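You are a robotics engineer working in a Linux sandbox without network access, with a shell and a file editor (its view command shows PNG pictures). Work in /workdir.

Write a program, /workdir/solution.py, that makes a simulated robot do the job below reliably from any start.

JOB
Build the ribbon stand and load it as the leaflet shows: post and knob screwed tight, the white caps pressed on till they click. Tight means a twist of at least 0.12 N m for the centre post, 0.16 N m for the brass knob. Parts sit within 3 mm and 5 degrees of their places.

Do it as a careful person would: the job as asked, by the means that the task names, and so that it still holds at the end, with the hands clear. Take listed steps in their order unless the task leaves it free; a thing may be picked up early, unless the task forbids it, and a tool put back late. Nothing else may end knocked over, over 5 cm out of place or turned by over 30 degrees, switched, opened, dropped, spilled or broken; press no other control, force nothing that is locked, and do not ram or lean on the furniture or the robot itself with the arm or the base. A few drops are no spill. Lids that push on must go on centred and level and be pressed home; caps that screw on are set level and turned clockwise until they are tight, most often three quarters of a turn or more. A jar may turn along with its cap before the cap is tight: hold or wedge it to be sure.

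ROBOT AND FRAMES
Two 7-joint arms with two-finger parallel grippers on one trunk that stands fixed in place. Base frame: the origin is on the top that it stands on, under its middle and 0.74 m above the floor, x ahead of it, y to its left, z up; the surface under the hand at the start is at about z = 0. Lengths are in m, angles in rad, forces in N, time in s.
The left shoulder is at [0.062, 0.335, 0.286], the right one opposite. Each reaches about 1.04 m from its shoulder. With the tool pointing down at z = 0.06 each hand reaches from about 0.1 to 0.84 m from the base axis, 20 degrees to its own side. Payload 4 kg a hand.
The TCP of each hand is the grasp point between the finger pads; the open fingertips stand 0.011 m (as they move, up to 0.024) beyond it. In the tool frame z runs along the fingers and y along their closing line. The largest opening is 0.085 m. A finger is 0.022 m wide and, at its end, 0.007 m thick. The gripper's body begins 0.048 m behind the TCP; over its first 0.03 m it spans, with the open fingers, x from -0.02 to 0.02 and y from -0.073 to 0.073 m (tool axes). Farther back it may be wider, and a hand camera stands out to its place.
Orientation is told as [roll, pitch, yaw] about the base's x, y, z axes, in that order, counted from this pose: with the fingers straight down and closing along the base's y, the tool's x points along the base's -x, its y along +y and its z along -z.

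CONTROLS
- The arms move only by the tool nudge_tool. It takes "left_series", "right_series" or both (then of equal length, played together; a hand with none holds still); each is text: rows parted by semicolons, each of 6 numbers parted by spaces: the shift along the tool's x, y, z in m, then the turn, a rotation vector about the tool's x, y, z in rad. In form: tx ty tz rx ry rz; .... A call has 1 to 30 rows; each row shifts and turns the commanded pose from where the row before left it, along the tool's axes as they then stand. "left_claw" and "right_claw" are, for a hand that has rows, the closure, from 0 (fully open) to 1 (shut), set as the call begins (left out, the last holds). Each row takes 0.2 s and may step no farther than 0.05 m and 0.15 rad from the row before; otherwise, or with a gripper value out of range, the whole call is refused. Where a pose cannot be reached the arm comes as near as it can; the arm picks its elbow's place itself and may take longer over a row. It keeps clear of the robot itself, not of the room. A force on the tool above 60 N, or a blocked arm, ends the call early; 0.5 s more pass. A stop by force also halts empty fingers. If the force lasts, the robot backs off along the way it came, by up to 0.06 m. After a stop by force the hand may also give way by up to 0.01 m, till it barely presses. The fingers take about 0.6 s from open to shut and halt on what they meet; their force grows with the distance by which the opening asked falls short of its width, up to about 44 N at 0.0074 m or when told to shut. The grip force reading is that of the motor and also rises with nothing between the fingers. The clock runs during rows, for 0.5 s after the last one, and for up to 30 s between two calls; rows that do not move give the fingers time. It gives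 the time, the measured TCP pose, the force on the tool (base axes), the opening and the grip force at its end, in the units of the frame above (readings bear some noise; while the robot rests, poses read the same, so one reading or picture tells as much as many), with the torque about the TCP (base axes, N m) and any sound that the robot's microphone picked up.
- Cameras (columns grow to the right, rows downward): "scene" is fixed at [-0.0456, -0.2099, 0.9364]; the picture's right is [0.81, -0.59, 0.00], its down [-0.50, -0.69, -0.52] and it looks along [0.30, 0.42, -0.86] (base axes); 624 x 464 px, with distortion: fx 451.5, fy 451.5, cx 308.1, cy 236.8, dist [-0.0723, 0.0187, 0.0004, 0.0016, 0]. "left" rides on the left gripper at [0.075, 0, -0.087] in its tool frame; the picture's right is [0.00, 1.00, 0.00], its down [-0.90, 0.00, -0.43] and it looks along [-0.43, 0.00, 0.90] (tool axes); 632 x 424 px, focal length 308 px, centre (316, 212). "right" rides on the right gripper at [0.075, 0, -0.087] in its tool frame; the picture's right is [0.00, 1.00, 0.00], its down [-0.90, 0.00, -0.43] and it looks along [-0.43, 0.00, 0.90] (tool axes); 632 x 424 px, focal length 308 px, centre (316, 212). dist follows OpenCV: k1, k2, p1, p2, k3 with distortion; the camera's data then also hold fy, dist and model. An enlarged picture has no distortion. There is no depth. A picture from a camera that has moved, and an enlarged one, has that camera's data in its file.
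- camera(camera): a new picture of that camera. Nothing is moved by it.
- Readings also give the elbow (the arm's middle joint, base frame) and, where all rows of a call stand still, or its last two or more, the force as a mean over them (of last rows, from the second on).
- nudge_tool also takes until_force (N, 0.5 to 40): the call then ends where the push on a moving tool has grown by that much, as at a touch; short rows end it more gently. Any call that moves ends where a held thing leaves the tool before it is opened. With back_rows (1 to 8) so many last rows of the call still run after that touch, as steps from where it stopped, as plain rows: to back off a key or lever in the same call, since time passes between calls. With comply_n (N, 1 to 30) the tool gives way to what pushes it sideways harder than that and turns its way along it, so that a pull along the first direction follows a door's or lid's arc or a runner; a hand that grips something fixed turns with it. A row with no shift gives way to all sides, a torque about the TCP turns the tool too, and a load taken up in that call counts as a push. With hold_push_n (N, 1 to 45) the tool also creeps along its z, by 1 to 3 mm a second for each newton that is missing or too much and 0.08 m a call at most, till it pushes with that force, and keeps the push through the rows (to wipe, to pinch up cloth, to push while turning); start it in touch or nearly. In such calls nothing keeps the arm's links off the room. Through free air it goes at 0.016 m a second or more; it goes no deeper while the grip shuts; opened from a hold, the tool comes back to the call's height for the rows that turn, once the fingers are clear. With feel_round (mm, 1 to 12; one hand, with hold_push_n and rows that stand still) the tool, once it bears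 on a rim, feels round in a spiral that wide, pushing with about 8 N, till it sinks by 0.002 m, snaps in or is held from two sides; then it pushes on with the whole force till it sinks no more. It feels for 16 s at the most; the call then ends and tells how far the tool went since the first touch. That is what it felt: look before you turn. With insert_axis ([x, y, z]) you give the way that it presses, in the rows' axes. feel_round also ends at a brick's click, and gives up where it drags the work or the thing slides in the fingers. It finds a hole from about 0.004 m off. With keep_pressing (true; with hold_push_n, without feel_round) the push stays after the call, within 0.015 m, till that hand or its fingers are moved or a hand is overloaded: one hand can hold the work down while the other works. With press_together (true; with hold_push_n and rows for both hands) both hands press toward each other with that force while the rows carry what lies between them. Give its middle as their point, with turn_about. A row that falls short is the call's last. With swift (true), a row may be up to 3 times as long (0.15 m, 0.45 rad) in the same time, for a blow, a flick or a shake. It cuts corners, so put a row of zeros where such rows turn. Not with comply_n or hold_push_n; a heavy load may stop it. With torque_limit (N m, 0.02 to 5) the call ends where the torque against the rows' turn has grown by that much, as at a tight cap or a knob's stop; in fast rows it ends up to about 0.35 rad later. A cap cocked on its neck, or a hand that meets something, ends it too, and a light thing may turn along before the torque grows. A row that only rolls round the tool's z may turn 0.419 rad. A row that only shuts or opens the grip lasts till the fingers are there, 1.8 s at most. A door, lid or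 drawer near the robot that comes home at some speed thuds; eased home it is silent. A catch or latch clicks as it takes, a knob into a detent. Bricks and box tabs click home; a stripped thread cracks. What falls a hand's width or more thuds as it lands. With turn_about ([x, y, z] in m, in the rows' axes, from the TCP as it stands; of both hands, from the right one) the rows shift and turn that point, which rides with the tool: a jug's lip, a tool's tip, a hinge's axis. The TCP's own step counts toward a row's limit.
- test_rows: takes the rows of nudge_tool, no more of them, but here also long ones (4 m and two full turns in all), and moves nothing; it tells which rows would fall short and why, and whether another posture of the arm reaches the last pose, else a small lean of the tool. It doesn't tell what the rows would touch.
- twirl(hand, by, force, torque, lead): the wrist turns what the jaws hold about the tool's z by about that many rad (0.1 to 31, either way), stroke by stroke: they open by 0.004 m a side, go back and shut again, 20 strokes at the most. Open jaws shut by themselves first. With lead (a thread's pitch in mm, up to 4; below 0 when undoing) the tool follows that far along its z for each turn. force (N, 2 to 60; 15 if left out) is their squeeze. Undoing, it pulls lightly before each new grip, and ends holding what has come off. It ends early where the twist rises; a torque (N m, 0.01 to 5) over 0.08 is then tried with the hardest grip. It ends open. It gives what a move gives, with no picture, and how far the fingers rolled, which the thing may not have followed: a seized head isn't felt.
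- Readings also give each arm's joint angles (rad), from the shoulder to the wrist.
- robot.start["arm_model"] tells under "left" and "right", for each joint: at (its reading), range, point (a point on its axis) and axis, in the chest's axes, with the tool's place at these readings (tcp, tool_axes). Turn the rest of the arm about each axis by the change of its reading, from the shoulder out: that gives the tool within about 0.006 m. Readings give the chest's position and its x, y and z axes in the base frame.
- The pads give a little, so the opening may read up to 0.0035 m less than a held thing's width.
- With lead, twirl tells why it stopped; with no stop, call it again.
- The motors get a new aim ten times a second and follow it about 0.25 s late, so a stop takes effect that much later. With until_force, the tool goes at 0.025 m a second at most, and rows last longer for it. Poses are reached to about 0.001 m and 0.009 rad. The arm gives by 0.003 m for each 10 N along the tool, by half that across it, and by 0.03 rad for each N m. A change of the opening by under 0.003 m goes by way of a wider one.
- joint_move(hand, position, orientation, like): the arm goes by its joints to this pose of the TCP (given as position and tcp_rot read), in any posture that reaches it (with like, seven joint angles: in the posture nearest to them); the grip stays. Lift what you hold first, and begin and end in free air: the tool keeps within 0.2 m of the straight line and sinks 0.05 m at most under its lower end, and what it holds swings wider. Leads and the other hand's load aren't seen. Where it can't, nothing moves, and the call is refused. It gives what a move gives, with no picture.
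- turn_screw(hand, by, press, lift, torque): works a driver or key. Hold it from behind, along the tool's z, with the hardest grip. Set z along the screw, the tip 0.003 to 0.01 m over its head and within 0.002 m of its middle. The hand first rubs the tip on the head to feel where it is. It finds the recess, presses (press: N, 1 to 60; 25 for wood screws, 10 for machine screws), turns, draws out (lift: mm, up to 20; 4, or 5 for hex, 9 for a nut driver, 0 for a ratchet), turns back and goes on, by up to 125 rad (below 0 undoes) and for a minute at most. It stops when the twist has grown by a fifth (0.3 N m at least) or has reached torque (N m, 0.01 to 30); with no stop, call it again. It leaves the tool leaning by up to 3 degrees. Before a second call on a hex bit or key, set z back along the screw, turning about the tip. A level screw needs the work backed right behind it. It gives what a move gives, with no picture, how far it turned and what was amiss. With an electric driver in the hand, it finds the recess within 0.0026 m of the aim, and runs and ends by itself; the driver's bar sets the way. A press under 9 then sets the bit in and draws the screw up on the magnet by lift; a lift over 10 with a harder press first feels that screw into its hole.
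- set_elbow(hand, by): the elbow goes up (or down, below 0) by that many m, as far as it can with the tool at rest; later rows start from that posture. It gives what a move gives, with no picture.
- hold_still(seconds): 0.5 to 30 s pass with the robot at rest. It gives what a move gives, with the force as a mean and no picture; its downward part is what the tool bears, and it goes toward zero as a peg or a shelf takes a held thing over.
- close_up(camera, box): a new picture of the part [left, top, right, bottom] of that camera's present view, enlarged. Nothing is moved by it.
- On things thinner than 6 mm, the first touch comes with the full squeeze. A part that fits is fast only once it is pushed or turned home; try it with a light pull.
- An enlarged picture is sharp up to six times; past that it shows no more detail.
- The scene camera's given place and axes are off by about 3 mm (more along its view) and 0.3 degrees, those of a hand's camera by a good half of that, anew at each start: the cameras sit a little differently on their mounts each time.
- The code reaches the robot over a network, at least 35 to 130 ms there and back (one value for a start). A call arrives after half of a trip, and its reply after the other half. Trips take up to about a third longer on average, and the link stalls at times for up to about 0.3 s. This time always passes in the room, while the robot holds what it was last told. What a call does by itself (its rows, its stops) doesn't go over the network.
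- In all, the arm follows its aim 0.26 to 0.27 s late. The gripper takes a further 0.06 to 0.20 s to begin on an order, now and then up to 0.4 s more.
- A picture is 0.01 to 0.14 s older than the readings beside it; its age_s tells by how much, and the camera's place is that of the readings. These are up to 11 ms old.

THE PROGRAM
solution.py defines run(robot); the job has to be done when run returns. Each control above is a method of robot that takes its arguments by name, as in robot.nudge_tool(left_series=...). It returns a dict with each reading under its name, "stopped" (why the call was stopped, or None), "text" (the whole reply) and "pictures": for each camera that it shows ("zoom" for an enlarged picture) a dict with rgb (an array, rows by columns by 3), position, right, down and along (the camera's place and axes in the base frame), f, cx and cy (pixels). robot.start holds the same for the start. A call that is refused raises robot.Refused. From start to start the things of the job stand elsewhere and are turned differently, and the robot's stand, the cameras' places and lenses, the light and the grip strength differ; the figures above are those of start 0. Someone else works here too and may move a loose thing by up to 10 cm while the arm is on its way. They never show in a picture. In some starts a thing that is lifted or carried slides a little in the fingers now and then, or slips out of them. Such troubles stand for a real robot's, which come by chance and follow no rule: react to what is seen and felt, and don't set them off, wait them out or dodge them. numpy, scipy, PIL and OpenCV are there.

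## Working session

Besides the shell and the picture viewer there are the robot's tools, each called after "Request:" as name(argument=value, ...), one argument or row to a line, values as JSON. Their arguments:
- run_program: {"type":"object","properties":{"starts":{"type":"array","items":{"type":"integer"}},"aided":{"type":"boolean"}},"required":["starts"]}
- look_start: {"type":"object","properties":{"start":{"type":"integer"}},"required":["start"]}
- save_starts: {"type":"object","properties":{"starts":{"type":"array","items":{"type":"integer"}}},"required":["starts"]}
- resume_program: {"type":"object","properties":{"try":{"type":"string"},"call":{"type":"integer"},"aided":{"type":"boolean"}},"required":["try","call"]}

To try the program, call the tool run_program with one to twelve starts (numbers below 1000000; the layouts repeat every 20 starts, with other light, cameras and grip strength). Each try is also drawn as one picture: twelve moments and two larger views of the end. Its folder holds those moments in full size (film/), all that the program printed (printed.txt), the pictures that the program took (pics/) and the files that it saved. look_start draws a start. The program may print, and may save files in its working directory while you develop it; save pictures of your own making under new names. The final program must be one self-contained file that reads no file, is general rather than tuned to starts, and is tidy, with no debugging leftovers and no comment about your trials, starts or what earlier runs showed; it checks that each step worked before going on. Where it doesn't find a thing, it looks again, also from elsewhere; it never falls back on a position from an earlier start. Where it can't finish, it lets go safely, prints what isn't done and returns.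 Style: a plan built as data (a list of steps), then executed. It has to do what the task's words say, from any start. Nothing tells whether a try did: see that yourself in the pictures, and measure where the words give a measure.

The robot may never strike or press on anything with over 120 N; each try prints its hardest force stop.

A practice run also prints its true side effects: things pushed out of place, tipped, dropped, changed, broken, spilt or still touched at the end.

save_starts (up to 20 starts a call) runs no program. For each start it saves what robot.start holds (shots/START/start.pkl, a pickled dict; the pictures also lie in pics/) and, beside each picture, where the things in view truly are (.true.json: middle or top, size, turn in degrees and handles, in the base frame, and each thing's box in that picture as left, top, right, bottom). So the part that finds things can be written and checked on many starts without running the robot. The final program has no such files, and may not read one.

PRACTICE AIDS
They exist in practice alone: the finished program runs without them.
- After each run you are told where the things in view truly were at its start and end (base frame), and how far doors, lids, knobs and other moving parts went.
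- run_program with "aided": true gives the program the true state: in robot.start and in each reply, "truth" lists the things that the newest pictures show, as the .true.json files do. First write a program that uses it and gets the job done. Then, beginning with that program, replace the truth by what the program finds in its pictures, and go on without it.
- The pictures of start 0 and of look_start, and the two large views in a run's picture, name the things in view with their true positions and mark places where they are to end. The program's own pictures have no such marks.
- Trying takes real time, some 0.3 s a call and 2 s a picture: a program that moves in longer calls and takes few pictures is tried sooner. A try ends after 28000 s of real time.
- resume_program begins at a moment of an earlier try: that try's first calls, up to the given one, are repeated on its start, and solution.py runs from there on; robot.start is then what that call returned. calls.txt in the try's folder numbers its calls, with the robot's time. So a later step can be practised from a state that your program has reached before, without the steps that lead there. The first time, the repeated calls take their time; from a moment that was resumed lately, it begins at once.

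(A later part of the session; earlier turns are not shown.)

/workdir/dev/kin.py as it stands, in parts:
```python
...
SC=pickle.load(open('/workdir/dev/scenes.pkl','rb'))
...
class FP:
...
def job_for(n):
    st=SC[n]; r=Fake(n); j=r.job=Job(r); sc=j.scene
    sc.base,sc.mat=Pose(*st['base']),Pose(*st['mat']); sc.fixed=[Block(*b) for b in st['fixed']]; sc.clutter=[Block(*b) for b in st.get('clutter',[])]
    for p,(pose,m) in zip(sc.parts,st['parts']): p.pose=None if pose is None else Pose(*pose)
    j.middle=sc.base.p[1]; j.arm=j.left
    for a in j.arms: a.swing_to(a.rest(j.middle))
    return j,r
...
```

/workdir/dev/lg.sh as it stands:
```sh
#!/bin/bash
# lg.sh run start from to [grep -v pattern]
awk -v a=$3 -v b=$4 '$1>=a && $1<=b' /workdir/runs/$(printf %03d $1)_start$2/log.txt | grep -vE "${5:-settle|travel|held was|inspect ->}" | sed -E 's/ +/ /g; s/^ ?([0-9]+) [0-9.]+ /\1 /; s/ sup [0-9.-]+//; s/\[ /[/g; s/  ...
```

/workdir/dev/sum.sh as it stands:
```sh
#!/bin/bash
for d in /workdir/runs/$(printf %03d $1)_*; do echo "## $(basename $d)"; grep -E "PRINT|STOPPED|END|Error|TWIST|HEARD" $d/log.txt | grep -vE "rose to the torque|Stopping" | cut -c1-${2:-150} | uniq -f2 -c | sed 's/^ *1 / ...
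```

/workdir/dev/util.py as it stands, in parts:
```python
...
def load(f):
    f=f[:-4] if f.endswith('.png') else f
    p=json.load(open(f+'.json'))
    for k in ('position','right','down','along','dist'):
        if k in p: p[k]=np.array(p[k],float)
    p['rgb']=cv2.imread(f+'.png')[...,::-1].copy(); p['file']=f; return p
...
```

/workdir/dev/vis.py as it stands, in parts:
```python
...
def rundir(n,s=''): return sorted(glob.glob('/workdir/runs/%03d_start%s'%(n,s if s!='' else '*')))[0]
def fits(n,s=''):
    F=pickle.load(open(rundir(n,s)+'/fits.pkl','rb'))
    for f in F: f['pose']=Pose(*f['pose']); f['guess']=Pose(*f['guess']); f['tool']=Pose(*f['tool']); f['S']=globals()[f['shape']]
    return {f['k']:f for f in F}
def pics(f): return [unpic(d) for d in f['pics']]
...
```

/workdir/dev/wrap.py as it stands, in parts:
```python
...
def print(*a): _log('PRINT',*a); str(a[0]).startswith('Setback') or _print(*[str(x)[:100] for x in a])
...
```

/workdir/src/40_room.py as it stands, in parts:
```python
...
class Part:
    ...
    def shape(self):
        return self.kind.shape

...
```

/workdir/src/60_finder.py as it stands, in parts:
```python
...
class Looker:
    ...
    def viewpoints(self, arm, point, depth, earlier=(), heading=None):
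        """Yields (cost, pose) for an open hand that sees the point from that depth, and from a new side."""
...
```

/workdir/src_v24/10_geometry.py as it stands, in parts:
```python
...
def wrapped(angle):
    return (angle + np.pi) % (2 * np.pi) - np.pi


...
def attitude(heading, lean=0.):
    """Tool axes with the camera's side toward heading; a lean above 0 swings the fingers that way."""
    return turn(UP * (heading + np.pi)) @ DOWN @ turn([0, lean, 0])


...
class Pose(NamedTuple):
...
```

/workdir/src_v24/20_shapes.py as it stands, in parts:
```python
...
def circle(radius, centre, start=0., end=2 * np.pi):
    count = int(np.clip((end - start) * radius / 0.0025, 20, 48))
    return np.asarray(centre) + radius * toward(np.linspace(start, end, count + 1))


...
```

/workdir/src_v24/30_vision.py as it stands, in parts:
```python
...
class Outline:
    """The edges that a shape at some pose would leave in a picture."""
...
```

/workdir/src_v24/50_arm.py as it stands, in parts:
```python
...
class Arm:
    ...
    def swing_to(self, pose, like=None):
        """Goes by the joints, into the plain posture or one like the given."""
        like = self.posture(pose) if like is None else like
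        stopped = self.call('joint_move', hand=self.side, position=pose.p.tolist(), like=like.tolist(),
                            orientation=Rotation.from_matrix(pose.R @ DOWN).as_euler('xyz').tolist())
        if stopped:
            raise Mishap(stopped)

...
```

Request:
run_program(
  starts=[20,24,26,27,29,30,31,32],
  aided=true,
)

```text
start 20: the program ran to its end; ended at 1603 s after 865 calls; force stops 0; side effects: none; picture: runs/025_start20/film.png
truly, at the start (base frame, m): stand peg middle [0.42, 0.57, 0.076], turned -90.0 degrees; stand peg middle [0.42, 0.52, 0.076], turned -90.0 degrees; stand peg middle [0.42, 0.47, 0.076], turned -90.0 degrees; ribbon spool middle [0.342, 0.0, 0.02], turned 41.0 degrees; ribbon spool middle [0.413, -0.188, 0.013], turned 110.0 degrees; ribbon spool middle [0.113, 0.113, 0.013], turned -123.0 degrees; tape roll middle [0.351, -0.081, 0.02], turned -26.0 degrees; tape roll middle [0.198, 0.007, 0.02], turned 32.0 degrees; tape roll middle [0.546, -0.036, 0.013], turned 14.0 degrees; twine bobbin middle [0.34, 0.083, 0.02], turned 11.0 degrees; twine bobbin middle [0.428, -0.015, 0.02], turned 34.0 degrees; twine bobbin middle [0.436, 0.096, 0.02], turned -146.0 degrees; top plate middle [0.289, 0.532, 0.027], turned -80.0 degrees; centre post middle [0.42, 0.415, 0.066], turned -90.0 degrees; peg cap middle [0.504, 0.555, 0.01], turned 176.0 degrees; peg cap middle [0.353, 0.419, 0.017], turned -42.0 degrees
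truly, at the end (base frame, m): stand peg middle [0.288, 0.201, 0.076], turned -146.0 degrees; ribbon spool middle [0.372, 0.25, 0.046], turned 41.0 degrees; ribbon spool middle [0.371, 0.25, 0.072], turned 95.0 degrees; ribbon spool middle [0.371, 0.251, 0.098], turned -122.0 degrees; tape roll middle [0.287, 0.298, 0.046], turned -26.0 degrees; tape roll middle [0.287, 0.299, 0.072], turned -12.0 degrees; tape roll middle [0.287, 0.299, 0.098], turned -30.0 degrees; twine bobbin middle [0.286, 0.202, 0.046], turned -109.0 degrees; twine bobbin middle [0.288, 0.201, 0.072], turned 34.0 degrees; twine bobbin middle [0.288, 0.201, 0.098], turned -145.0 degrees; top plate middle [0.329, 0.25, 0.121], turned -88.0 degrees; centre post middle [0.315, 0.25, 0.086], turned -88.0 degrees; peg cap middle [0.286, 0.298, 0.138], turned 123.0 degrees; peg cap middle [0.289, 0.201, 0.138], turned -126.0 degrees; peg cap middle [0.371, 0.252, 0.138], turned 19.0 degrees; brass knob middle [0.315, 0.25, 0.137], turned 119.0 degrees
The ribbon stand is built and loaded.

start 24: the program ran to its end; ended at 798 s after 414 calls; force stops 0; side effects: none; picture: runs/025_start24/film.png
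truly, at the start (base frame, m): stand peg middle [0.37, 0.32, 0.076], turned -90.0 degrees; stand peg middle [0.37, 0.27, 0.076], turned -90.0 degrees; stand peg middle [0.37, 0.22, 0.076], turned -90.0 degrees; ribbon spool middle [0.081, -0.23, 0.013], turned 118.0 degrees; ribbon spool middle [0.193, -0.329, 0.02], turned -180.0 degrees; ribbon spool middle [0.467, -0.407, 0.013], turned -116.0 degrees; tape roll middle [0.268, -0.402, 0.017], turned -81.0 degrees; tape roll middle [0.181, -0.428, 0.013], turned -151.0 degrees; tape roll middle [0.399, -0.235, 0.02], turned 101.0 degrees; twine bobbin middle [0.131, -0.093, 0.017], turned -177.0 degrees; twine bobbin middle [0.34, -0.328, 0.02], turned 92.0 degrees; twine bobbin middle [0.54, -0.224, 0.013], turned -69.0 degrees; top plate middle [0.239, 0.282, 0.027], turned -80.0 degrees; centre post middle [0.37, 0.165, 0.066], turned -90.0 degrees; peg cap middle [0.452, 0.293, 0.01], turned 132.0 degrees; peg cap middle [0.35, -0.122, 0.017], turned 113.0 degrees
truly, at the end (base frame, m): stand peg middle [0.321, 0.0, 0.076], turned -90.0 degrees; stand peg middle [0.237, 0.048, 0.076], turned 180.0 degrees; stand peg middle [0.237, -0.048, 0.076], turned -120.0 degrees; ribbon spool middle [0.081, -0.23, 0.013], turned 118.0 degrees; ribbon spool middle [0.193, -0.329, 0.02], turned -180.0 degrees; ribbon spool middle [0.467, -0.407, 0.013], turned -116.0 degrees; tape roll middle [0.235, 0.047, 0.046], turned -118.0 degrees; tape roll middle [0.181, -0.428, 0.013], turned -151.0 degrees; tape roll middle [0.399, -0.235, 0.02], turned 101.0 degrees; twine bobbin middle [0.237, -0.048, 0.046], turned 92.0 degrees; twine bobbin middle [0.34, -0.328, 0.02], turned 92.0 degrees; twine bobbin middle [0.54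, -0.224, 0.013], turned -69.0 degrees; top plate middle [0.239, 0.282, 0.027], turned -80.0 degrees; centre post middle [0.265, 0.0, 0.086], turned -90.0 degrees; peg cap middle [0.452, 0.293, 0.01], turned 132.0 degrees; peg cap middle [0.35, -0.122, 0.017], turned 113.0 degrees
Stopping, as the red spool could not be mounted. Not mounted: red spool, orange bobbin, yellow tape,

start 26: the program ran to its end; ended at 1572 s after 853 calls; force stops 0; side effects: none; picture: runs/025_start26/film.png
truly, at the start (base frame, m): stand peg middle [0.42, 0.57, 0.076], turned -90.0 degrees; stand peg middle [0.42, 0.52, 0.076], turned -90.0 degrees; stand peg middle [0.42, 0.47, 0.076], turned -90.0 degrees; ribbon spool middle [0.396, 0.019, 0.02], turned -118.0 degrees; ribbon spool middle [0.354, -0.154, 0.017], turned 26.0 degrees; tape roll middle [0.473, -0.128, 0.018], turned -100.0 degrees; tape roll middle [0.562, 0.003, 0.013], turned -128.0 degrees; twine bobbin middle [0.377, 0.103, 0.02], turned 51.0 degrees; twine bobbin middle [0.351, -0.074, 0.02], turned -33.0 degrees; twine bobbin middle [0.255, 0.09, 0.02], turned 142.0 degrees; top plate middle [0.289, 0.532, 0.027], turned -80.0 degrees; centre post middle [0.42, 0.415, 0.066], turned -90.0 degrees; peg cap middle [0.439, 0.156, 0.017], turned -88.0 degrees; peg cap middle [0.13, 0.405, 0.01], turned 169.0 degrees; peg cap middle [0.311, 0.679, 0.01], turned 6.0 degrees; brass knob middle [0.299, 0.408, 0.019], turned -20.0 degrees
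truly, at the end (base frame, m): stand peg middle [0.371, 0.25, 0.076], turned -76.0 degrees; stand peg middle [0.288, 0.299, 0.076], turned 178.0 degrees; ribbon spool middle [0.371, 0.251, 0.046], turned -163.0 degrees; ribbon spool middle [0.372, 0.251, 0.072], turned -3.0 degrees; ribbon spool middle [0.372, 0.25, 0.098], turned 162.0 degrees; tape roll middle [0.287, 0.299, 0.046], turned -174.0 degrees; tape roll middle [0.288, 0.3, 0.072], turned 114.0 degrees; tape roll middle [0.287, 0.299, 0.098], turned -128.0 degrees; twine bobbin middle [0.287, 0.203, 0.046], turned 6.0 degrees; twine bobbin middle [0.287, 0.203, 0.072], turned -32.0 degrees; twine bobbin middle [0.287, 0.202, 0.098], turned 143.0 degrees; top plate middle [0.33, 0.25, 0.121], turned -91.0 degrees; centre post middle [0.315, 0.251, 0.086], turned -89.0 degrees; peg cap middle [0.287, 0.202, 0.138], turned -117.0 degrees; peg cap middle [0.371, 0.25, 0.138], turned 169.0 degrees; peg cap middle [0.288, 0.299, 0.138], turned 6.0 degrees
The ribbon stand is built and loaded.

start 27: the program ran to its end; ended at 2127 s after 1118 calls; force stops 0; side effects: none; picture: runs/025_start27/film.png
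truly, at the start (base frame, m): stand peg middle [0.37, 0.52, 0.076], turned -90.0 degrees; stand peg middle [0.37, 0.47, 0.076], turned -90.0 degrees; stand peg middle [0.37, 0.42, 0.076], turned -90.0 degrees; ribbon spool middle [0.129, -0.04, 0.017], turned -179.0 degrees; ribbon spool middle [0.475, -0.178, 0.013], turned 24.0 degrees; ribbon spool middle [0.031, -0.127, 0.013], turned -96.0 degrees; tape roll middle [0.401, 0.014, 0.02], turned -173.0 degrees; tape roll middle [0.191, -0.157, 0.02], turned -70.0 degrees; tape roll middle [0.075, 0.18, 0.013], turned 88.0 degrees; twine bobbin middle [0.129, 0.081, 0.017], turned 149.0 degrees; twine bobbin middle [0.328, -0.154, 0.02], turned -167.0 degrees; twine bobbin middle [0.262, -0.03, 0.02], turned -10.0 degrees; top plate middle [0.239, 0.482, 0.027], turned -80.0 degrees; centre post middle [0.37, 0.365, 0.066], turned -90.0 degrees; peg cap middle [0.397, 0.065, 0.017], turned -167.0 degrees; peg cap middle [0.24, 0.388, 0.017], turned -94.0 degrees
truly, at the end (base frame, m): stand peg middle [0.321, 0.2, 0.076], turned -90.0 degrees; ribbon spool middle [0.322, 0.201, 0.046], turned -179.0 degrees; ribbon spool middle [0.321, 0.201, 0.072], turned 159.0 degrees; ribbon spool middle [0.321, 0.201, 0.098], turned -51.0 degrees; tape roll middle [0.237, 0.249, 0.046], turned 173.0 degrees; tape roll middle [0.237, 0.249, 0.072], turned 20.0 degrees; tape roll middle [0.237, 0.249, 0.098], turned 103.0 degrees; twine bobbin middle [0.237, 0.152, 0.046], turned -131.0 degrees; twine bobbin middle [0.238, 0.153, 0.072], turned 132.0 degrees; twine bobbin middle [0.238, 0.152, 0.098], turned -25.0 degrees; top plate middle [0.279, 0.2, 0.121], turned -90.0 degrees; centre post middle [0.265, 0.2,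 0.086], turned -90.0 degrees; peg cap middle [0.321, 0.2, 0.138], turned 136.0 degrees; peg cap middle [0.237, 0.249, 0.138], turned -79.0 degrees; peg cap middle [0.237, 0.152, 0.138], turned 120.0 degrees; brass knob middle [0.265, 0.2, 0.137], turned 86.0 degrees
The ribbon stand is built and loaded.

start 29: the program ran to its end; ended at 719 s after 368 calls; force stops 0; side effects: none; picture: runs/025_start29/film.png
truly, at the start (base frame, m): stand peg middle [0.42, 0.47, 0.076], turned -90.0 degrees; stand peg middle [0.42, 0.42, 0.076], turned -90.0 degrees; stand peg middle [0.42, 0.37, 0.076], turned -90.0 degrees; ribbon spool middle [0.33, -0.092, 0.02], turned -90.0 degrees; ribbon spool middle [0.443, -0.177, 0.02], turned -139.0 degrees; ribbon spool middle [0.452, 0.171, 0.02], turned -90.0 degrees; tape roll middle [0.216, -0.018, 0.02], turned -99.0 degrees; tape roll middle [0.33, -0.008, 0.02], turned -90.0 degrees; tape roll middle [0.458, -0.273, 0.013], turned -150.0 degrees; twine bobbin middle [0.095, -0.173, 0.013], turned 123.0 degrees; twine bobbin middle [0.35, -0.173, 0.02], turned 13.0 degrees; twine bobbin middle [0.438, -0.038, 0.02], turned -46.0 degrees; top plate middle [0.289, 0.432, 0.027], turned -80.0 degrees; centre post middle [0.42, 0.315, 0.066], turned -90.0 degrees; peg cap middle [0.177, 0.066, 0.01], turned 87.0 degrees; peg cap middle [0.529, 0.39, 0.01], turned -54.0 degrees
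truly, at the end (base frame, m): stand peg middle [0.371, 0.15, 0.076], turned -90.0 degrees; stand peg middle [0.287, 0.198, 0.076], turned -179.0 degrees; stand peg middle [0.287, 0.101, 0.076], turned -149.0 degrees; ribbon spool middle [0.33, -0.092, 0.02], turned -90.0 degrees; ribbon spool middle [0.443, -0.177, 0.02], turned -139.0 degrees; ribbon spool middle [0.452, 0.171, 0.02], turned -90.0 degrees; tape roll middle [0.216, -0.018, 0.02], turned -99.0 degrees; tape roll middle [0.33, -0.008, 0.02], turned -90.0 degrees; tape roll middle [0.458, -0.273, 0.013], turned -150.0 degrees; twine bobbin middle [0.095, -0.173, 0.013], turned 123.0 degrees; twine bobbin middle [0.35, -0.173, 0.02], turned 13.0 degrees; twine bobbin middle [0.438, -0.038, 0.02], turned -46.0 degrees; top plate middle [0.289, 0.432, 0.027], turned -80.0 degrees; centre post middle [0.315, 0.15, 0.086], turned -116.0 degrees; peg cap middle [0.529, 0.39, 0.01], turned -54.0 degrees; peg cap middle [0.108, 0.243, 0.01], turned 168.0 degrees
Stopping, as the green bobbin could not be mounted. Not mounted: green bobbin, blue tape, red spool,

start 30: the program ran to its end; ended at 1766 s after 889 calls; force stops 0; side effects: none; picture: runs/025_start30/film.png
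truly, at the start (base frame, m): stand peg middle [0.37, 0.42, 0.076], turned -90.0 degrees; stand peg middle [0.37, 0.37, 0.076], turned -90.0 degrees; stand peg middle [0.37, 0.32, 0.076], turned -90.0 degrees; ribbon spool middle [0.139, -0.272, 0.019], turned 91.0 degrees; ribbon spool middle [0.437, -0.196, 0.017], turned 75.0 degrees; ribbon spool middle [0.359, -0.115, 0.02], turned 102.0 degrees; tape roll middle [0.394, -0.333, 0.013], turned 165.0 degrees; tape roll middle [0.118, -0.072, 0.013], turned 116.0 degrees; tape roll middle [0.4, 0.009, 0.02], turned 102.0 degrees; twine bobbin middle [0.269, -0.348, 0.013], turned -32.0 degrees; twine bobbin middle [0.077, -0.172, 0.013], turned -15.0 degrees; twine bobbin middle [0.203, -0.116, 0.02], turned -133.0 degrees; top plate middle [0.239, 0.382, 0.027], turned -80.0 degrees; centre post middle [0.37, 0.265, 0.066], turned -90.0 degrees; peg cap middle [0.427, 0.374, 0.013], turned -45.0 degrees; peg cap middle [0.129, 0.12, 0.01], turned 178.0 degrees
truly, at the end (base frame, m): stand peg middle [0.321, 0.1, 0.076], turned -89.0 degrees; stand peg middle [0.237, 0.149, 0.076], turned -178.0 degrees; stand peg middle [0.237, 0.051, 0.076], turned -128.0 degrees; ribbon spool middle [0.321, 0.1, 0.046], turned 93.0 degrees; ribbon spool middle [0.321, 0.1, 0.072], turned -153.0 degrees; ribbon spool middle [0.321, 0.101, 0.098], turned 132.0 degrees; tape roll middle [0.237, 0.148, 0.046], turned 149.0 degrees; tape roll middle [0.237, 0.149, 0.072], turned -169.0 degrees; tape roll middle [0.237, 0.149, 0.098], turned 102.0 degrees; twine bobbin middle [0.237, 0.051, 0.046], turned 104.0 degrees; twine bobbin middle [0.237, 0.052, 0.072], turned 16.0 degrees; twine bobbin middle [0.238, 0.051, 0.098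], turned -148.0 degrees; top plate middle [0.28, 0.1, 0.121], turned -89.0 degrees; centre post middle [0.265, 0.1, 0.086], turned -118.0 degrees; peg cap middle [0.237, 0.149, 0.138], turned 20.0 degrees; peg cap middle [0.238, 0.051, 0.138], turned -43.0 degrees
The ribbon stand is built and loaded.

start 31: the program ran to its end; ended at 1645 s after 851 calls; force stops 0; side effects: none; picture: runs/025_start31/film.png
truly, at the start (base frame, m): stand peg middle [0.42, 0.47, 0.076], turned -90.0 degrees; stand peg middle [0.42, 0.42, 0.076], turned -90.0 degrees; stand peg middle [0.42, 0.37, 0.076], turned -90.0 degrees; ribbon spool middle [0.168, -0.025, 0.013], turned -177.0 degrees; ribbon spool middle [0.345, -0.247, 0.017], turned 3.0 degrees; ribbon spool middle [0.244, -0.008, 0.02], turned -90.0 degrees; tape roll middle [0.343, -0.078, 0.02], turned -163.0 degrees; tape roll middle [0.409, -0.161, 0.02], turned 116.0 degrees; tape roll middle [0.328, -0.158, 0.02], turned 54.0 degrees; twine bobbin middle [0.117, 0.084, 0.013], turned -6.0 degrees; twine bobbin middle [0.569, -0.148, 0.013], turned -127.0 degrees; top plate middle [0.289, 0.432, 0.027], turned -80.0 degrees; centre post middle [0.42, 0.315, 0.066], turned -90.0 degrees; peg cap middle [0.104, 0.245, 0.01], turned -146.0 degrees; peg cap middle [0.524, 0.456, 0.01], turned 26.0 degrees; peg cap middle [0.457, 0.204, 0.017], turned -150.0 degrees
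truly, at the end (base frame, m): ribbon spool middle [0.371, 0.149, 0.046], turned -177.0 degrees; ribbon spool middle [0.37, 0.15, 0.072], turned -43.0 degrees; ribbon spool middle [0.371, 0.15, 0.098], turned -45.0 degrees; tape roll middle [0.287, 0.2, 0.046], turned -134.0 degrees; tape roll middle [0.286, 0.198, 0.072], turned 116.0 degrees; tape roll middle [0.287, 0.198, 0.098], turned 69.0 degrees; twine bobbin middle [0.287, 0.101, 0.046], turned -14.0 degrees; twine bobbin middle [0.287, 0.101, 0.072], turned -50.0 degrees; twine bobbin middle [0.287, 0.1, 0.098], turned -127.0 degrees; top plate middle [0.329, 0.149, 0.121], turned -90.0 degrees; centre post middle [0.315, 0.15, 0.086], turned -90.0 degrees; peg cap middle [0.37, 0.15, 0.138], turned -116.0 degrees; peg cap middle [0.287, 0.198, 0.138], turned -4.0 degrees; peg cap middle [0.286, 0.101, 0.138], turned -135.0 degrees; brass knob middle [0.315, 0.15, 0.137], turned 144.0 degrees; pink t-shirt middle [0.339, -0.425, 0.035], its own corners (two of the hem, then the upper outer ends) [[0.258, -0.421, 0.002], [0.334, -0.402, 0.001], [0.355, -0.523, 0.001], [0.278, -0.352, 0.003]], the middle of its top edge [0.43, -0.478, 0.002], 17% lying open
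The ribbon stand is built and loaded.

start 32: the program ran to its end; ended at 1819 s after 937 calls; force stops 0; side effects: none; picture: runs/025_start32/film.png
truly, at the start (base frame, m): stand peg middle [0.42, 0.57, 0.076], turned -90.0 degrees; stand peg middle [0.42, 0.52, 0.076], turned -90.0 degrees; stand peg middle [0.42, 0.47, 0.076], turned -90.0 degrees; ribbon spool middle [0.172, 0.084, 0.017], turned -88.0 degrees; ribbon spool middle [0.184, -0.112, 0.018], turned 26.0 degrees; ribbon spool middle [0.139, 0.166, 0.013], turned -120.0 degrees; tape roll middle [0.41, 0.097, 0.02], turned 163.0 degrees; tape roll middle [0.297, 0.045, 0.02], turned -50.0 degrees; tape roll middle [0.209, -0.011, 0.02], turned 48.0 degrees; twine bobbin middle [0.369, -0.197, 0.013], turned -91.0 degrees; twine bobbin middle [0.552, -0.082, 0.013], turned 44.0 degrees; twine bobbin middle [0.498, -0.19, 0.013], turned 113.0 degrees; top plate middle [0.289, 0.532, 0.027], turned -80.0 degrees; centre post middle [0.42, 0.415, 0.066], turned -90.0 degrees; peg cap middle [0.541, 0.548, 0.01], turned 114.0 degrees; peg cap middle [0.23, 0.11, 0.017], turned 3.0 degrees
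truly, at the end (base frame, m): stand peg middle [0.371, 0.25, 0.076], turned -146.0 degrees; stand peg middle [0.288, 0.299, 0.076], turned -58.0 degrees; ribbon spool middle [0.372, 0.251, 0.046], turned -57.0 degrees; ribbon spool middle [0.371, 0.25, 0.072], turned 21.0 degrees; ribbon spool middle [0.371, 0.25, 0.098], turned -31.0 degrees; tape roll middle [0.287, 0.299, 0.046], turned 58.0 degrees; tape roll middle [0.287, 0.3, 0.072], turned 85.0 degrees; tape roll middle [0.288, 0.3, 0.098], turned 78.0 degrees; twine bobbin middle [0.287, 0.202, 0.046], turned 58.0 degrees; twine bobbin middle [0.287, 0.203, 0.072], turned 31.0 degrees; twine bobbin middle [0.287, 0.202, 0.098], turned 68.0 degrees; top plate middle [0.329, 0.249, 0.121], turned -92.0 degrees; centre post middle [0.315, 0.251, 0.086], turned -89.0 degrees; peg cap middle [0.286, 0.203, 0.138], turned 106.0 degrees; peg cap middle [0.371, 0.249, 0.138], turned -49.0 degrees; peg cap middle [0.288, 0.299, 0.138], turned -1.0 degrees
The ribbon stand is built and loaded.
```

```bash
cd /workdir; dev/sum.sh 25 130 | grep -vE "TWIST|HEARD snap"
```

```text
## 025_start20
   860 1593.4 PRINT The ribbon stand is built and loaded.
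   865 1603.0 END cpu 71 real 2448 mem 265
## 025_start24
     10  327  703.2  the robot refused a move (it found no way there; nothing moved).
   414  798.0 END cpu 34 real 969 mem 250
## 025_start26
   849 1562.8 PRINT The ribbon stand is built and loaded.
   853 1572.2 END cpu 72 real 2399 mem 258
## 025_start27
   262  631.7  the wood peg does not go onto its seat.
   378  817.8  the green bobbin is no longer where it was seen.
   415  885.6  the robot refused a move (it found no way there; nothing moved).
   440  921.6 HEARD thud
   440  921.6 STOPPED joint_move stopped (right hand): the held thing left the tool; the commanded pose is now the measured one
   440  921.6  the green bobbin slipped out of the fingers.
  1041 2017.7 HEARD thud
  1041 2017.7 STOPPED joint_move stopped (left hand): the held thing left the tool; the commanded pose is now the measured one
  1041 2017.7  the white cap slipped out of the fingers.
  1112 2116.2 PRINT The ribbon stand is built and loaded.
  1118 2127.1 END cpu 107 real 2987 mem 269
## 025_start29
   161  429.9  the wood peg met nothing where its seat should be.
     10  281  608.8  the robot refused a move (it found no way there; nothing moved).
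   368  719.4 END cpu 35 real 915 mem 253
## 025_start30
   361  798.6  it is not clear how the red spool sits in the fingers.
   884 1755.2 PRINT The ribbon stand is built and loaded.
   889 1765.9 END cpu 91 real 2585 mem 247
## 025_start31
   639 1172.9  the brown plate is no longer where it was seen.
   846 1635.2 PRINT The ribbon stand is built and loaded.
   851 1645.0 END cpu 75 real 2349 mem 258
## 025_start32
   382  815.2 STOPPED joint_move stopped (left hand): the held thing left the tool; the commanded pose is now the measured one
   382  815.2  the orange bobbin slipped out of the fingers.
   824 1655.4 STOPPED joint_move stopped (left hand): the held thing left the tool; the commanded pose is now the measured one
   824 1655.4  the white cap slipped out of the fingers.
   933 1811.6 PRINT The ribbon stand is built and loaded.
   937 1818.7 END cpu 79 real 2603 mem 270
```

```bash
cd /workdir && dev/lg.sh 25 24 315 345 "held was|inspect ->" ; sed -n '322,338p' runs/025_start24/calls.txt | cut -c1-330; echo; dev/lg.sh 25 29 272 292 "held was|inspect ->"; sed -n '277,282p' runs/025_start29/calls.txt | cut -c1-330; echo; dev/lg.sh 25 27 405 425 "held was|inspect ->"; sed -n '412,416p' runs/025_start27/calls.txt | cut -c1-330;
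```

```text
318 fingers 0.085 -> 0.0853 0.0 N F[0.3 0.3 -1.1] [0.1471 0.0306 0.1351]
318 travel l [0.1471 0.0306 0.1351] h1.06 l-0.00 q3 0.0 q7 -2.3 err [0.3 0.1 0.1]
321 travel l [0.1784 -0.0221 0.1349] h0.02 l-0.00 q3 -0.0 q7 -1.3 err [0.3 0.3 -0.1]
323 fit 69 inspect<g TAPE [0.2358 0.0471 0.0457] ax[0.008 0.001 1.] share 0.57 d [-1.5 -1.2 -0.3] true-fit [-0.8 -0.1 0.3]
323 fit 70 inspect<g TAPE [0.2358 0.0471 0.0457] ax[0.006 -0.001 1.] share 0.57 d [0. 0. 0.] true-fit [-0.8 -0.1 0.3]
323 === ('slide_home', 'red', 'spool', 'red', 0.106, 0.0, 0.0, 0.0) cpu 32 real 873
324 travel l [0.0696 -0.1631 0.1118] h0.02 l0.00 q3 -0.0 q7 -1.6 err [-0.7 0.5 -0.4]
327 PRINT Setback: the robot refused a move (it found no way there; nothing moved).
330 travel l [0.2066 -0.0711 0.2333] h0.02 l-0.00 q3 0.0 q7 -1.2 err [0.3 0.1 0.3]
332 fit 71 check_base<carry_out BASE [0.2652 -0.0006 0.033] ax[0. 0. 1.] share 0.60 d [0. -0.4 0.] 
333 travel l [0.0698 -0.1639 0.1117] h0.02 l0.00 q3 -0.0 q7 -1.6 err [-0.5 -0.3 -0.5]
336 PRINT Setback: the robot refused a move (it found no way there; nothing moved).
339 travel l [0.207 -0.0709 0.2326] h0.02 l-0.00 q3 0.0 q7 -1.2 err [0.7 0.4 -0.4]
341 fit 72 check_base<carry_out BASE [0.2651 -0.0005 0.033] ax[0. 0. 1.] share 0.61 d [-0.1 -0.1 0.] 
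342 travel l [0.0703 -0.1637 0.1122] h0.02 l0.00 q3 -0.0 q7 -1.6 err [0. -0.1 -0.]
345 PRINT Setback: the robot refused a move (it found no way there; nothing moved).
322 700.1 s hold_still
323 700.1 s close_up
324 702.0 s joint_move
325 703.2 s hold_still
326 703.2 s close_up
327 704.8 s hold_still
328 706.2 s nudge_tool
329 708.1 s joint_move
330 709.3 s hold_still
331 709.3 s close_up
332 711.1 s joint_move
333 712.3 s hold_still
334 712.3 s close_up
335 714.0 s hold_still
336 715.3 s nudge_tool
337 717.1 s joint_move
338 718.2 s hold_still

272 fingers 0.085 -> 0.0851 0.1 N F[-0.7 0. 0.1] [0.3906 0.217 0.2036]
272 travel l [0.3906 0.217 0.2036] h-0.43 l-0.00 q3 0.0 q7 0.1 err [-0.1 -0.4 -0.4]
275 travel l [0.2872 0.1104 0.2041] h-0.43 l-0.00 q3 -0.1 q7 -0.4 err [-0.2 -0.1 0.1]
277 fit 65 inspect<g PEG [0.3714 0.1498 0.0768] ax[-0.003 -0.003 1.] share 0.43 d [0.5 0.3 0.8] true-fit [-0.4 0.2 -0.8]
277 fit 66 inspect<g PEG [0.3714 0.1498 0.0768] ax[-0.003 -0.003 1.] share 0.43 d [-0. -0. 0.] true-fit [-0.4 0.2 -0.8]
277 === ('slide_home', 'green', 'bobbin', 'green', 0.106, 0.0, 0.0, 0.0) cpu 33 real 811
278 travel l [0.1148 -0.1049 0.1065] h-0.43 l-0.00 q3 -0.0 q7 -1.0 err [-0.3 -0.2 -0.2]
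281 PRINT Setback: the robot refused a move (it found no way there; nothing moved).
284 travel l [0.2314 0.1108 0.2327] h-0.42 l-0.00 q3 0.1 q7 -0.5 err [-0. 0.2 -0.3]
286 fit 67 check_base<carry_out BASE [0.3152 0.1498 0.033] ax[0. 0. 1.] share 0.69 d [0.2 0.2 0.] 
287 travel l [0.1147 -0.1051 0.1067] h-0.43 l-0.00 q3 -0.0 q7 -1.0 err [-0.4 -0.4 -0.]
290 PRINT Setback: the robot refused a move (it found no way there; nothing moved).
277 604.5 s close_up
278 607.5 s joint_move
279 608.8 s hold_still
280 608.9 s close_up
281 610.6 s hold_still
282 612.1 s nudge_tool

406 travel l [0.2721 0.5701 0.2799] h0.00 l0.00 q3 0.1 q7 0.9 err [0.2 0.2 -0.1]
407 fingers 0.054 -> 0.0543 0.1 N F[0.3 -0.1 0.4] [0.373 -0.3977 0.28]
411 travel r [0.0692 0.1285 0.0633] h1.02 l-0.52 q3 -0.0 q7 -0.3 err [-0.2 0. -0.2]
411 travel r [0.0692 0.1285 0.0633] h1.02 l-0.52 q3 -0.0 q7 -0.3 err [-0.2 0. -0.2]
413 fit 86 pick_up<fetch BOBBIN [0.0657 0.1225 0.0133] ax[-0.001 -0.002 1.] share 0.57 d [0.3 0.4 0.] true-fit [-0.7 -0.5 -0.3]
414 lower [0.0279 5. 0.004] -> False [0.0694 0.1289 0.0359] F[-0.5 0. -0.3] foot None
415 PRINT Setback: the robot refused a move (it found no way there; nothing moved).
422 fingers 0.085 -> 0.0850 0.1 N F[1. 0.2 0.9] [0.1732 0.1858 0.2331]
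422 travel r [0.1732 0.1858 0.2331] h1.02 l0.00 q3 -0.0 q7 -0.3 err [-0.5 -0.4 0.1]
424 fit 87 check_base<carry_out BASE [0.2649 0.2002 0.033] ax[0. 0. 1.] share 0.70 d [0.1 -0.3 0.] 
425 travel r [0.1201 0.077 0.1075] h1.02 l0.00 q3 -0.0 q7 -0.4 err [0.2 0. 0.4]
412 881.9 s hold_still
413 882.0 s close_up
414 885.6 s nudge_tool
415 887.3 s hold_still
416 888.7 s nudge_tool
```

```bash
cd /workdir && cat > tmp/a.py <<'E'
FUZZ=1
exec(open('dev/kin.py').read())
for s,n,i,p,h in((24,323,6,[0.0696,-0.1631,0.1118],0.02),(29,277,4,[0.1148,-0.1049,0.1065],-0.43)):
    SC[s%20]=pickle.load(open(rundir(25,s)+'/states.pkl','rb'))[n]
    j,r=job_for(s%20); j.left.swing_to(Pose(np.array(p),attitude(h))); pt=j.scene.parts[i].pose.p
    for c,pose in islice(j.viewpoints(j.left,pt,0.06+0.027+0.012,[FP(j.left)]),4): print(s,pt,round(c,2),pose.p,round(wrapped(pose.heading),2),round(pose.lean,2))
S=pickle.load(open('dev/scenes.pkl','rb'))
for run,ss in((25,(24,26,27,29,30,31,32)),(24,(14,17))):
  for s in ss:
    st=pickle.load(open(rundir(run,s)+'/states.pkl','rb')); S[s%20]=st[min(st)]
pickle.dump(S,open('dev/scenes.pkl','wb')); print(sorted(S))
E
python tmp/a.py; dev/lg.sh 25 29 140 175 "travel|inspect ->"; dev/lg.sh 25 27 190 262 "travel|inspect ->|settle|held was|check_base" | cut -c1-150
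```

```text
24 [ 0.0814 -0.2334  0.0132] 0.33 [-0.0138 -0.1653  0.081 ] 0.02 0.4
24 [ 0.0814 -0.2334  0.0132] 0.43 [ 0.049  -0.1471  0.1122] -2.07 0.0
24 [ 0.0814 -0.2334  0.0132] 0.45 [-0.0333 -0.1657  0.1271] 0.02 0.4
24 [ 0.0814 -0.2334  0.0132] 0.53 [ 0.0537 -0.1683  0.1122] -2.6 0.0
29 [ 0.0953 -0.1726  0.0129] 0.25 [-0.0192 -0.1971  0.0808] -0.43 0.4
29 [ 0.0953 -0.1726  0.0129] 0.34 [ 0.0358 -0.1343  0.1119] -2.0 0.0
29 [ 0.0953 -0.1726  0.0129] 0.36 [ 0.0066 -0.198   0.1119] 1.14 0.0
29 [ 0.0953 -0.1726  0.0129] 0.39 [ 0.0058 -0.1503  0.1119] 0.62 0.0
[0, 1, 2, 3, 4, 5, 6, 7, 8, 9, 10, 11, 12, 13, 14, 15, 16, 17, 18, 19]
144 fit 26 inspect<g PEG [0.4207 0.3702 0.0756] ax[-0.001 -0.002 1.] share 0.38 d [1.9 1.7 -0.4] true-fit [-0.7 -0.2 0.4]
144 fit 27 inspect<g PEG [0.4207 0.3702 0.0756] ax[-0.001 -0.001 1.] share 0.38 d [0. 0. -0.1] true-fit [-0.7 -0.2 0.4]
144 grasp left cost 0.12 [0.4207 0.3702 0.1097] h1.56 l0.00 held [0. 0. 0.0341] slant -0.00 put None
145 fingers 0.023 -> 0.0237 0.0 N F[-0.4 0.6 0.1] [0.4964 0.4188 0.2107]
148 fit 28 pick_up<fetch PEG [0.4202 0.3691 0.0756] ax[-0.001 -0.001 1.] share 0.45 d [-0.5 -1.1 0.] true-fit [-0.2 0.9 0.4]
149 lower [0.0682 5. 0.004] -> False [0.421 0.3703 0.113] F[0.1 0.2 0.3] foot None
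150 settle err [0.2 -0. 0.2] rot [0. 0. 0.]
151 fingers 0.000 -> 0.0119 43.7 N F[-0.5 -0.3 0.4] [0.4209 0.3702 0.11]
157 fit 29 check_base<engage BASE [0.3151 0.1491 0.033] ax[0. 0. 1.] share 0.72 d [-0.1 -0.4 0.] 
157 held was [0. 0. 0.0344] ax[-0.001 -0. -1.] w 0.0119
159 fit 30 check_grip<g PEG [0.2864 0.1006 0.1159] ax[0.001 0.014 1.] share 0.30 d [-0.5 -0.5 0.] true-fit [0.6 0.4 0.1]
159 fit 31 <genexpr><check_grip PEG [0.2863 0.1 0.0856] ax[0.035 0.015 0.999] share 0.42 d [11.4 5.7 -9.4] 
159 fit 32 <genexpr><check_grip PEG [0.2744 0.0939 0.0922] ax[-0.197 -0.108 0.974] share 0.46 d [-0.4 -0.3 -2.8] 
159 held now [-0.001 0.0006 0.0647] ax[0.038 0.007 -0.999]
160 settle err [0. 0.6 -0.4] rot [3. -1. 2.]
161 lower [0.0295 3.] -> False [0.2847 0.1013 0.1339] F[0. 0.7 0.] foot [0.2865 0.1016 0.0061]
161 PRINT Setback: the wood peg met nothing where its seat should be.
163 held was [-0.001 0.0006 0.0647] ax[0.038 0.007 -0.999] w 0.0119
165 fit 33 check_grip<g PEG [0.2871 0.1009 0.1108] ax[-0.01 -0.009 1.] share 0.41 d [-0.2 0.3 0.1] 
165 fit 34 <genexpr><check_grip PEG [0.2887 0.1018 0.1122] ax[-0.037 -0.025 0.999] share 0.46 d [28.4 16.6 17.8] 
165 fit 35 <genexpr><check_grip PEG [0.2814 0.097 0.1033] ax[0.032 0.027 0.999] share 0.38 d [21.1 11.8 8.9] 
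165 held now [-0.001 0.0002 0.0647] ax[0.029 0.006 -1.]
168 lower [0.035 2.5 0.0012] -> False [0.2495 -0.173 0.1193] F[0. -0.2 1.] foot [0.2505 -0.1726 -0.0084]
169 fingers 0.023 -> 0.0232 0.1 N F[-0.2 0.4 1.2] [0.2496 -0.173 0.1194]
172 fingers 0.085 -> 0.0852 0.0 N F[0. -0.4 0.4] [0.255 0.0791 0.233]
174 fit 36 check_base<carry_out BASE [0.3151 0.1496 0.033] ax[0. 0. 1.] share 0.74 d [-0. 0.2 0.] 
190 fit 35 inspect<g PEG [0.3697 0.4698 0.0766] ax[0. 0.006 1.] share 0.44 d [-1.2 -2.9 0.6] true-fit [0.3 0.2 -0.6]
190 fit 36 inspect<g PEG [0.3697 0.4698 0.0775] ax[0.001 0.003 1.] share 0.45 d [0. -0. 0.9] true-fit [0.3 0.2 -1.5]
190 grasp left cost 0.33 [0.3705 0.4731 0.1112] h1.34 l-0.20 held [0.0033 0. 0.0338] slant -0.20 put None
191 fingers 0.023 -> 0.0230 0.1 N F[-0.1 -0.4 -0.3] [0.3248 0.5263 0.211]
194 fit 37 pick_up<fetch PEG [0.3698 0.471 0.0775] ax[0.001 0.003 1.] share 0.47 d [0.1 1.2 0.] true-fit [0.2 -1. -1.5]
195 lower [0.0681 5. 0.004] -> False [0.3705 0.4736 0.1136] F[-0.2 -0.5 0.2] foot None
197 fingers 0.000 -> 0.0117 27.6 N F[-0.2 0.6 -0.9] [0.3702 0.4731 0.1111]
207 fit 39 check_grip<g PEG [0.2373 0.2485 0.1158] ax[0.004 -0.002 1.] share 0.40 d [0.3 -0.7 -0.3] true-fit [-0.3 0.5 -0.8]
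207 fit 40 <genexpr><check_grip PEG [0.2379 0.2473 0.1129] ax[-0.05 0.075 0.996] share 0.51 d [7.9 -13.1 17.1] true-fit [-0.9 1.7 2.1]
207 fit 41 <genexpr><check_grip PEG [0.2338 0.2543 0.0972] ax[-0.291 0.477 0.83] share 0.37 d [3.8 -6.1 1.4] true-fit [3.2 -5.3 17.8]
207 held now [0.006 0.0002 0.0364] ax[-0.283 0.003 -0.959]
209 lower [0.0299 3.] -> True [0.2393 0.2454 0.1305] F[0.5 0.3 0.7] foot [0.2364 0.2487 0.0308]
214 lower [0.0302 3.] -> True [0.2408 0.2457 0.1306] F[-0.2 -0.5 1.] foot [0.2379 0.2491 0.0309]
217 lower [0.0305 3.] -> True [0.24 0.2464 0.1307] F[-0.4 0.6 0.3] foot [0.2372 0.2496 0.031]
223 fit 43 check_grip<g PEG [0.2366 0.2506 0.1105] ax[0.003 0.002 1.] share 0.49 d [0. 0.1 -0.1] true-fit [-0.6 1.4 1.5]
223 fit 44 <genexpr><check_grip PEG [0.2446 0.2374 0.0782] ax[-0.302 0.493 0.816] share 0.38 d [15.9 -25.8 -12.8] 
223 fit 45 <genexpr><check_grip PEG [0.2345 0.2533 0.0612] ax[-0.29 0.46 0.839] share 0.38 d [5.8 -9.9 -29.8] 
223 held now [0.006 0.0001 0.0365] ax[-0.282 0.003 -0.96]
225 lower [0.0299 3.] -> True [0.2402 0.2439 0.1307] F[-0.3 0.7 -0.8] foot [0.2374 0.2474 0.031]
228 lower [0.0295 3.] -> True [0.2388 0.2463 0.1307] F[-0.3 0. 0.8] foot [0.236 0.2498 0.031]
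231 lower [0.03 3.] -> True [0.2379 0.2442 0.1306] F[0.3 0. 0.2] foot [0.2351 0.2477 0.0309]
237 fit 47 check_grip<g PEG [0.235 0.2483 0.1107] ax[-0.001 0.008 1.] share 0.48 d [0. 0.1 -0.] true-fit [-1. 0.7 2.3]
237 fit 48 <genexpr><check_grip PEG [0.243 0.2351 0.0785] ax[-0.306 0.496 0.812] share 0.39 d [15.9 -25.8 -12.7] 
237 fit 49 <genexpr><check_grip PEG [0.2333 0.2508 0.0616] ax[-0.305 0.473 0.827] share 0.41 d [6.2 -10.2 -29.6] 
237 held now [0.0059 -0. 0.0365] ax[-0.287 0.004 -0.958]
240 lower [0.0296 3.] -> True [0.2396 0.2462 0.1306] F[0.6 -1. 0.] foot [0.2369 0.2507 0.0309]
243 lower [0.0297 3.] -> True [0.2417 0.2465 0.1308] F[0.4 -0.3 0.3] foot [0.2391 0.2511 0.0311]
246 lower [0.0296 3.] -> True [0.2419 0.244 0.1306] F[-0.2 -0.8 0.8] foot [0.2392 0.2485 0.0309]
252 fit 51 check_grip<g PEG [0.2385 0.2485 0.111] ax[-0.005 0.003 1.] share 0.49 d [-0.1 0.3 0.1] true-fit [-0.5 1.5 2.]
252 fit 52 <genexpr><check_grip PEG [0.2467 0.2351 0.0799] ax[-0.297 0.486 0.822] share 0.35 d [16. -25.7 -11.8] 
252 fit 53 <genexpr><check_grip PEG [0.2372 0.2504 0.0635] ax[-0.297 0.465 0.834] share 0.34 d [6.4 -10.4 -28.2] 
252 held now [0.0055 -0.0001 0.0366] ax[-0.295 0.005 -0.955]
254 lower [0.0297 3.] -> True [0.2383 0.2441 0.1307] F[0.5 -0.4 0.5] foot [0.2353 0.2491 0.0311]
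257 lower [0.0301 3.] -> True [0.2393 0.2424 0.1306] F[0.2 0.2 0.7] foot [0.2362 0.2473 0.0311]
260 lower [0.0295 3.] -> True [0.2382 0.2459 0.1308] F[-0.6 0. 0.8] foot [0.2352 0.2509 0.0312]
262 PRINT Setback: the wood peg does not go onto its seat.
```

View /workdir/runs/025_start24/film.png

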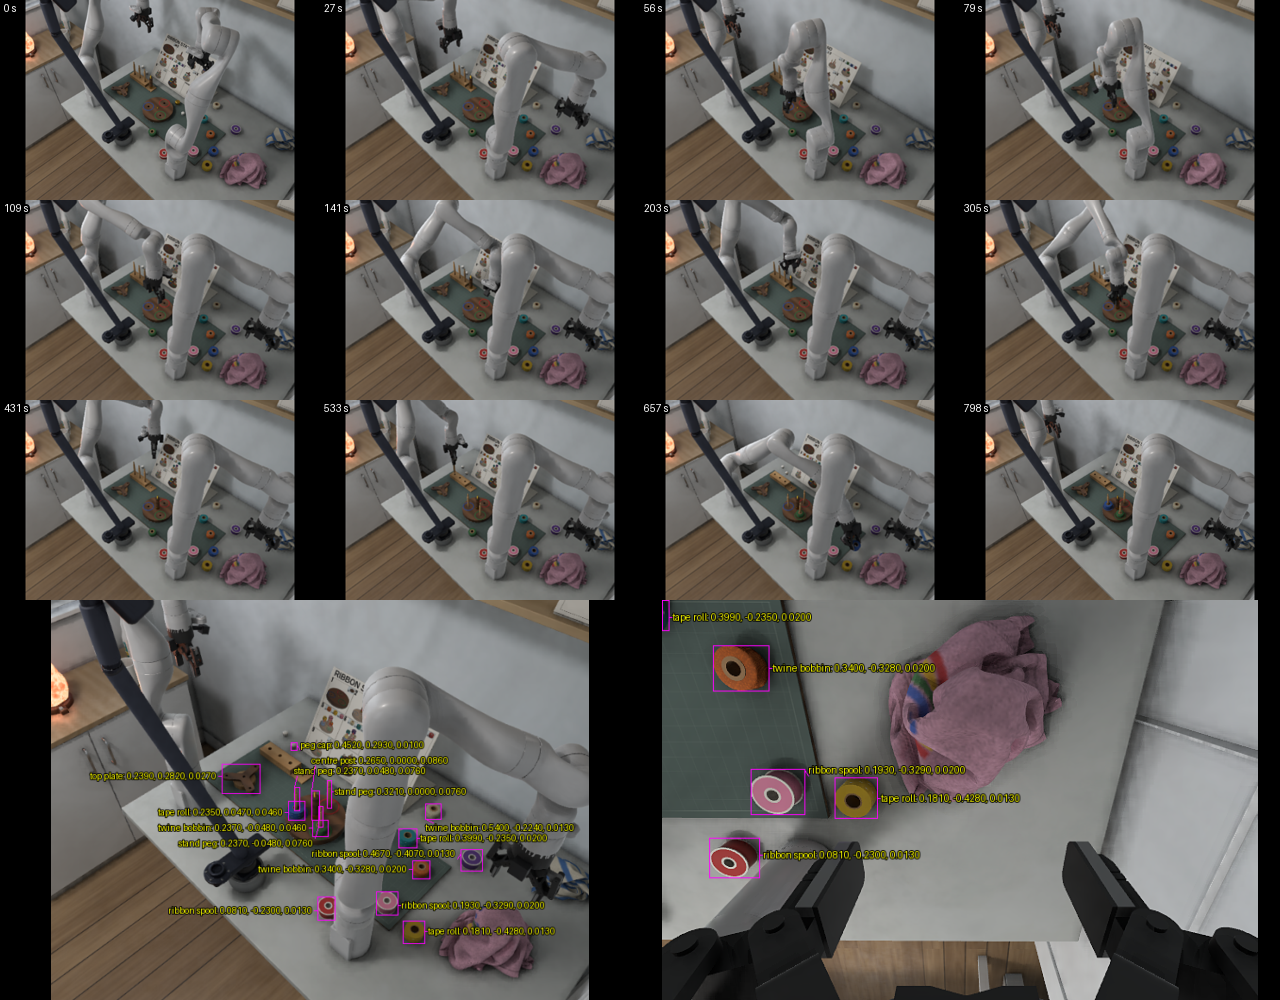

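```bash
cd /workdir && cat > tmp/a.py <<'E'
exec(open('dev/vis.py').read())
ims=[]
for s,ks in((29,(30,31)),(27,(39,40))):
    F=fits(25,s)
    for k in ks:
        f=F[k]; p=pics(f)[0]; o=Outline(f['S'],f['pose'],p); im=p.rgb.copy(); sc=560/im.shape[0]; im=cv2.resize(im,None,fx=sc,fy=sc)
        for q,l in zip(o.pixels*sc,o.lengths):
            if l>0: cv2.circle(im,tuple(np.round(q).astype(int).tolist()),1,(0,255,0),-1)
        w=im.shape[1]//2; ims.append(im[:,w-150:w+150]); print(p.rgb.shape)
cv2.imwrite('tmp/m.png',np.hstack(ims)[...,::-1])
E
python tmp/a.py; dev/lg.sh 25 24 292 317 "travel|inspect ->"
```

```text
(424, 632, 3)
(424, 632, 3)
(424, 632, 3)
(424, 632, 3)
292 fit 64 pick_up<fetch TAPE [0.2679 -0.4016 0.0168] ax[0. -0.162 0.987] share 0.70 d [-0.1 0.7 0.] true-fit [0.1 -0.4 0.2]
293 lower [0.0321 5. 0.004] -> False [0.2678 -0.396 0.0366] F[-0.5 -0.5 1.] foot None
294 settle err [-0.2 -0.3 -0.1] rot [5. 0. -2.]
295 fingers 0.000 -> 0.0472 27.1 N F[0.1 -0.4 0.] [0.2678 -0.3964 0.0351]
302 fit 65 check_base<engage BASE [0.2653 0.0003 0.033] ax[0. 0. 1.] share 0.55 d [0.3 0.9 0.] 
302 held was [0.004 0. 0.0188] ax[-0.631 0. -0.776] w 0.0462
304 fit 66 check_grip<g TAPE [0.2366 0.0472 0.1724] ax[-0.015 0.003 1.] share 0.60 d [-0.1 -0.8 0.1] true-fit [-0.6 -1.2 -0.4]
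304 fit 67 <genexpr><check_grip TAPE [0.2361 0.0462 0.1722] ax[-0.014 0.006 1.] share 0.64 d [1.8 2.5 6.5] true-fit [-0.1 -0.2 -0.2]
304 fit 68 <genexpr><check_grip TAPE [0.236 0.0461 0.1721] ax[-0.014 0.006 1.] share 0.65 d [1.7 2.3 6.4] true-fit [0. -0.1 -0.1]
304 held now [0.0034 0.0003 0.0192] ax[-0.634 -0.015 -0.774]
305 settle err [-0.3 0.4 0.] rot [-2. -3. 0.]
306 lower [0.045 3. 0.003] -> False [0.2423 0.0572 0.1274] F[0.2 -0.2 -0.8] foot [0.2377 0.0488 0.0974]
307 settle err [-0.1 -0.3 0.4] rot [-2. -5. 1.]
308 lower [0.045 3. 0.003] -> False [0.24 0.0579 0.0824] F[0. 0.3 -0.9] foot [0.2354 0.0495 0.0524]
309 settle err [0.1 -0.5 -0.1] rot [-2. -5. 1.]
310 lower [0.0261 3.] -> True [0.2411 0.0569 0.0634] F[0.7 0.4 -0.1] foot [0.2365 0.0485 0.0334]
311 fingers 0.059 -> 0.0593 0.0 N F[0.9 -0.3 -0.3] [0.2418 0.0575 0.0633]
```

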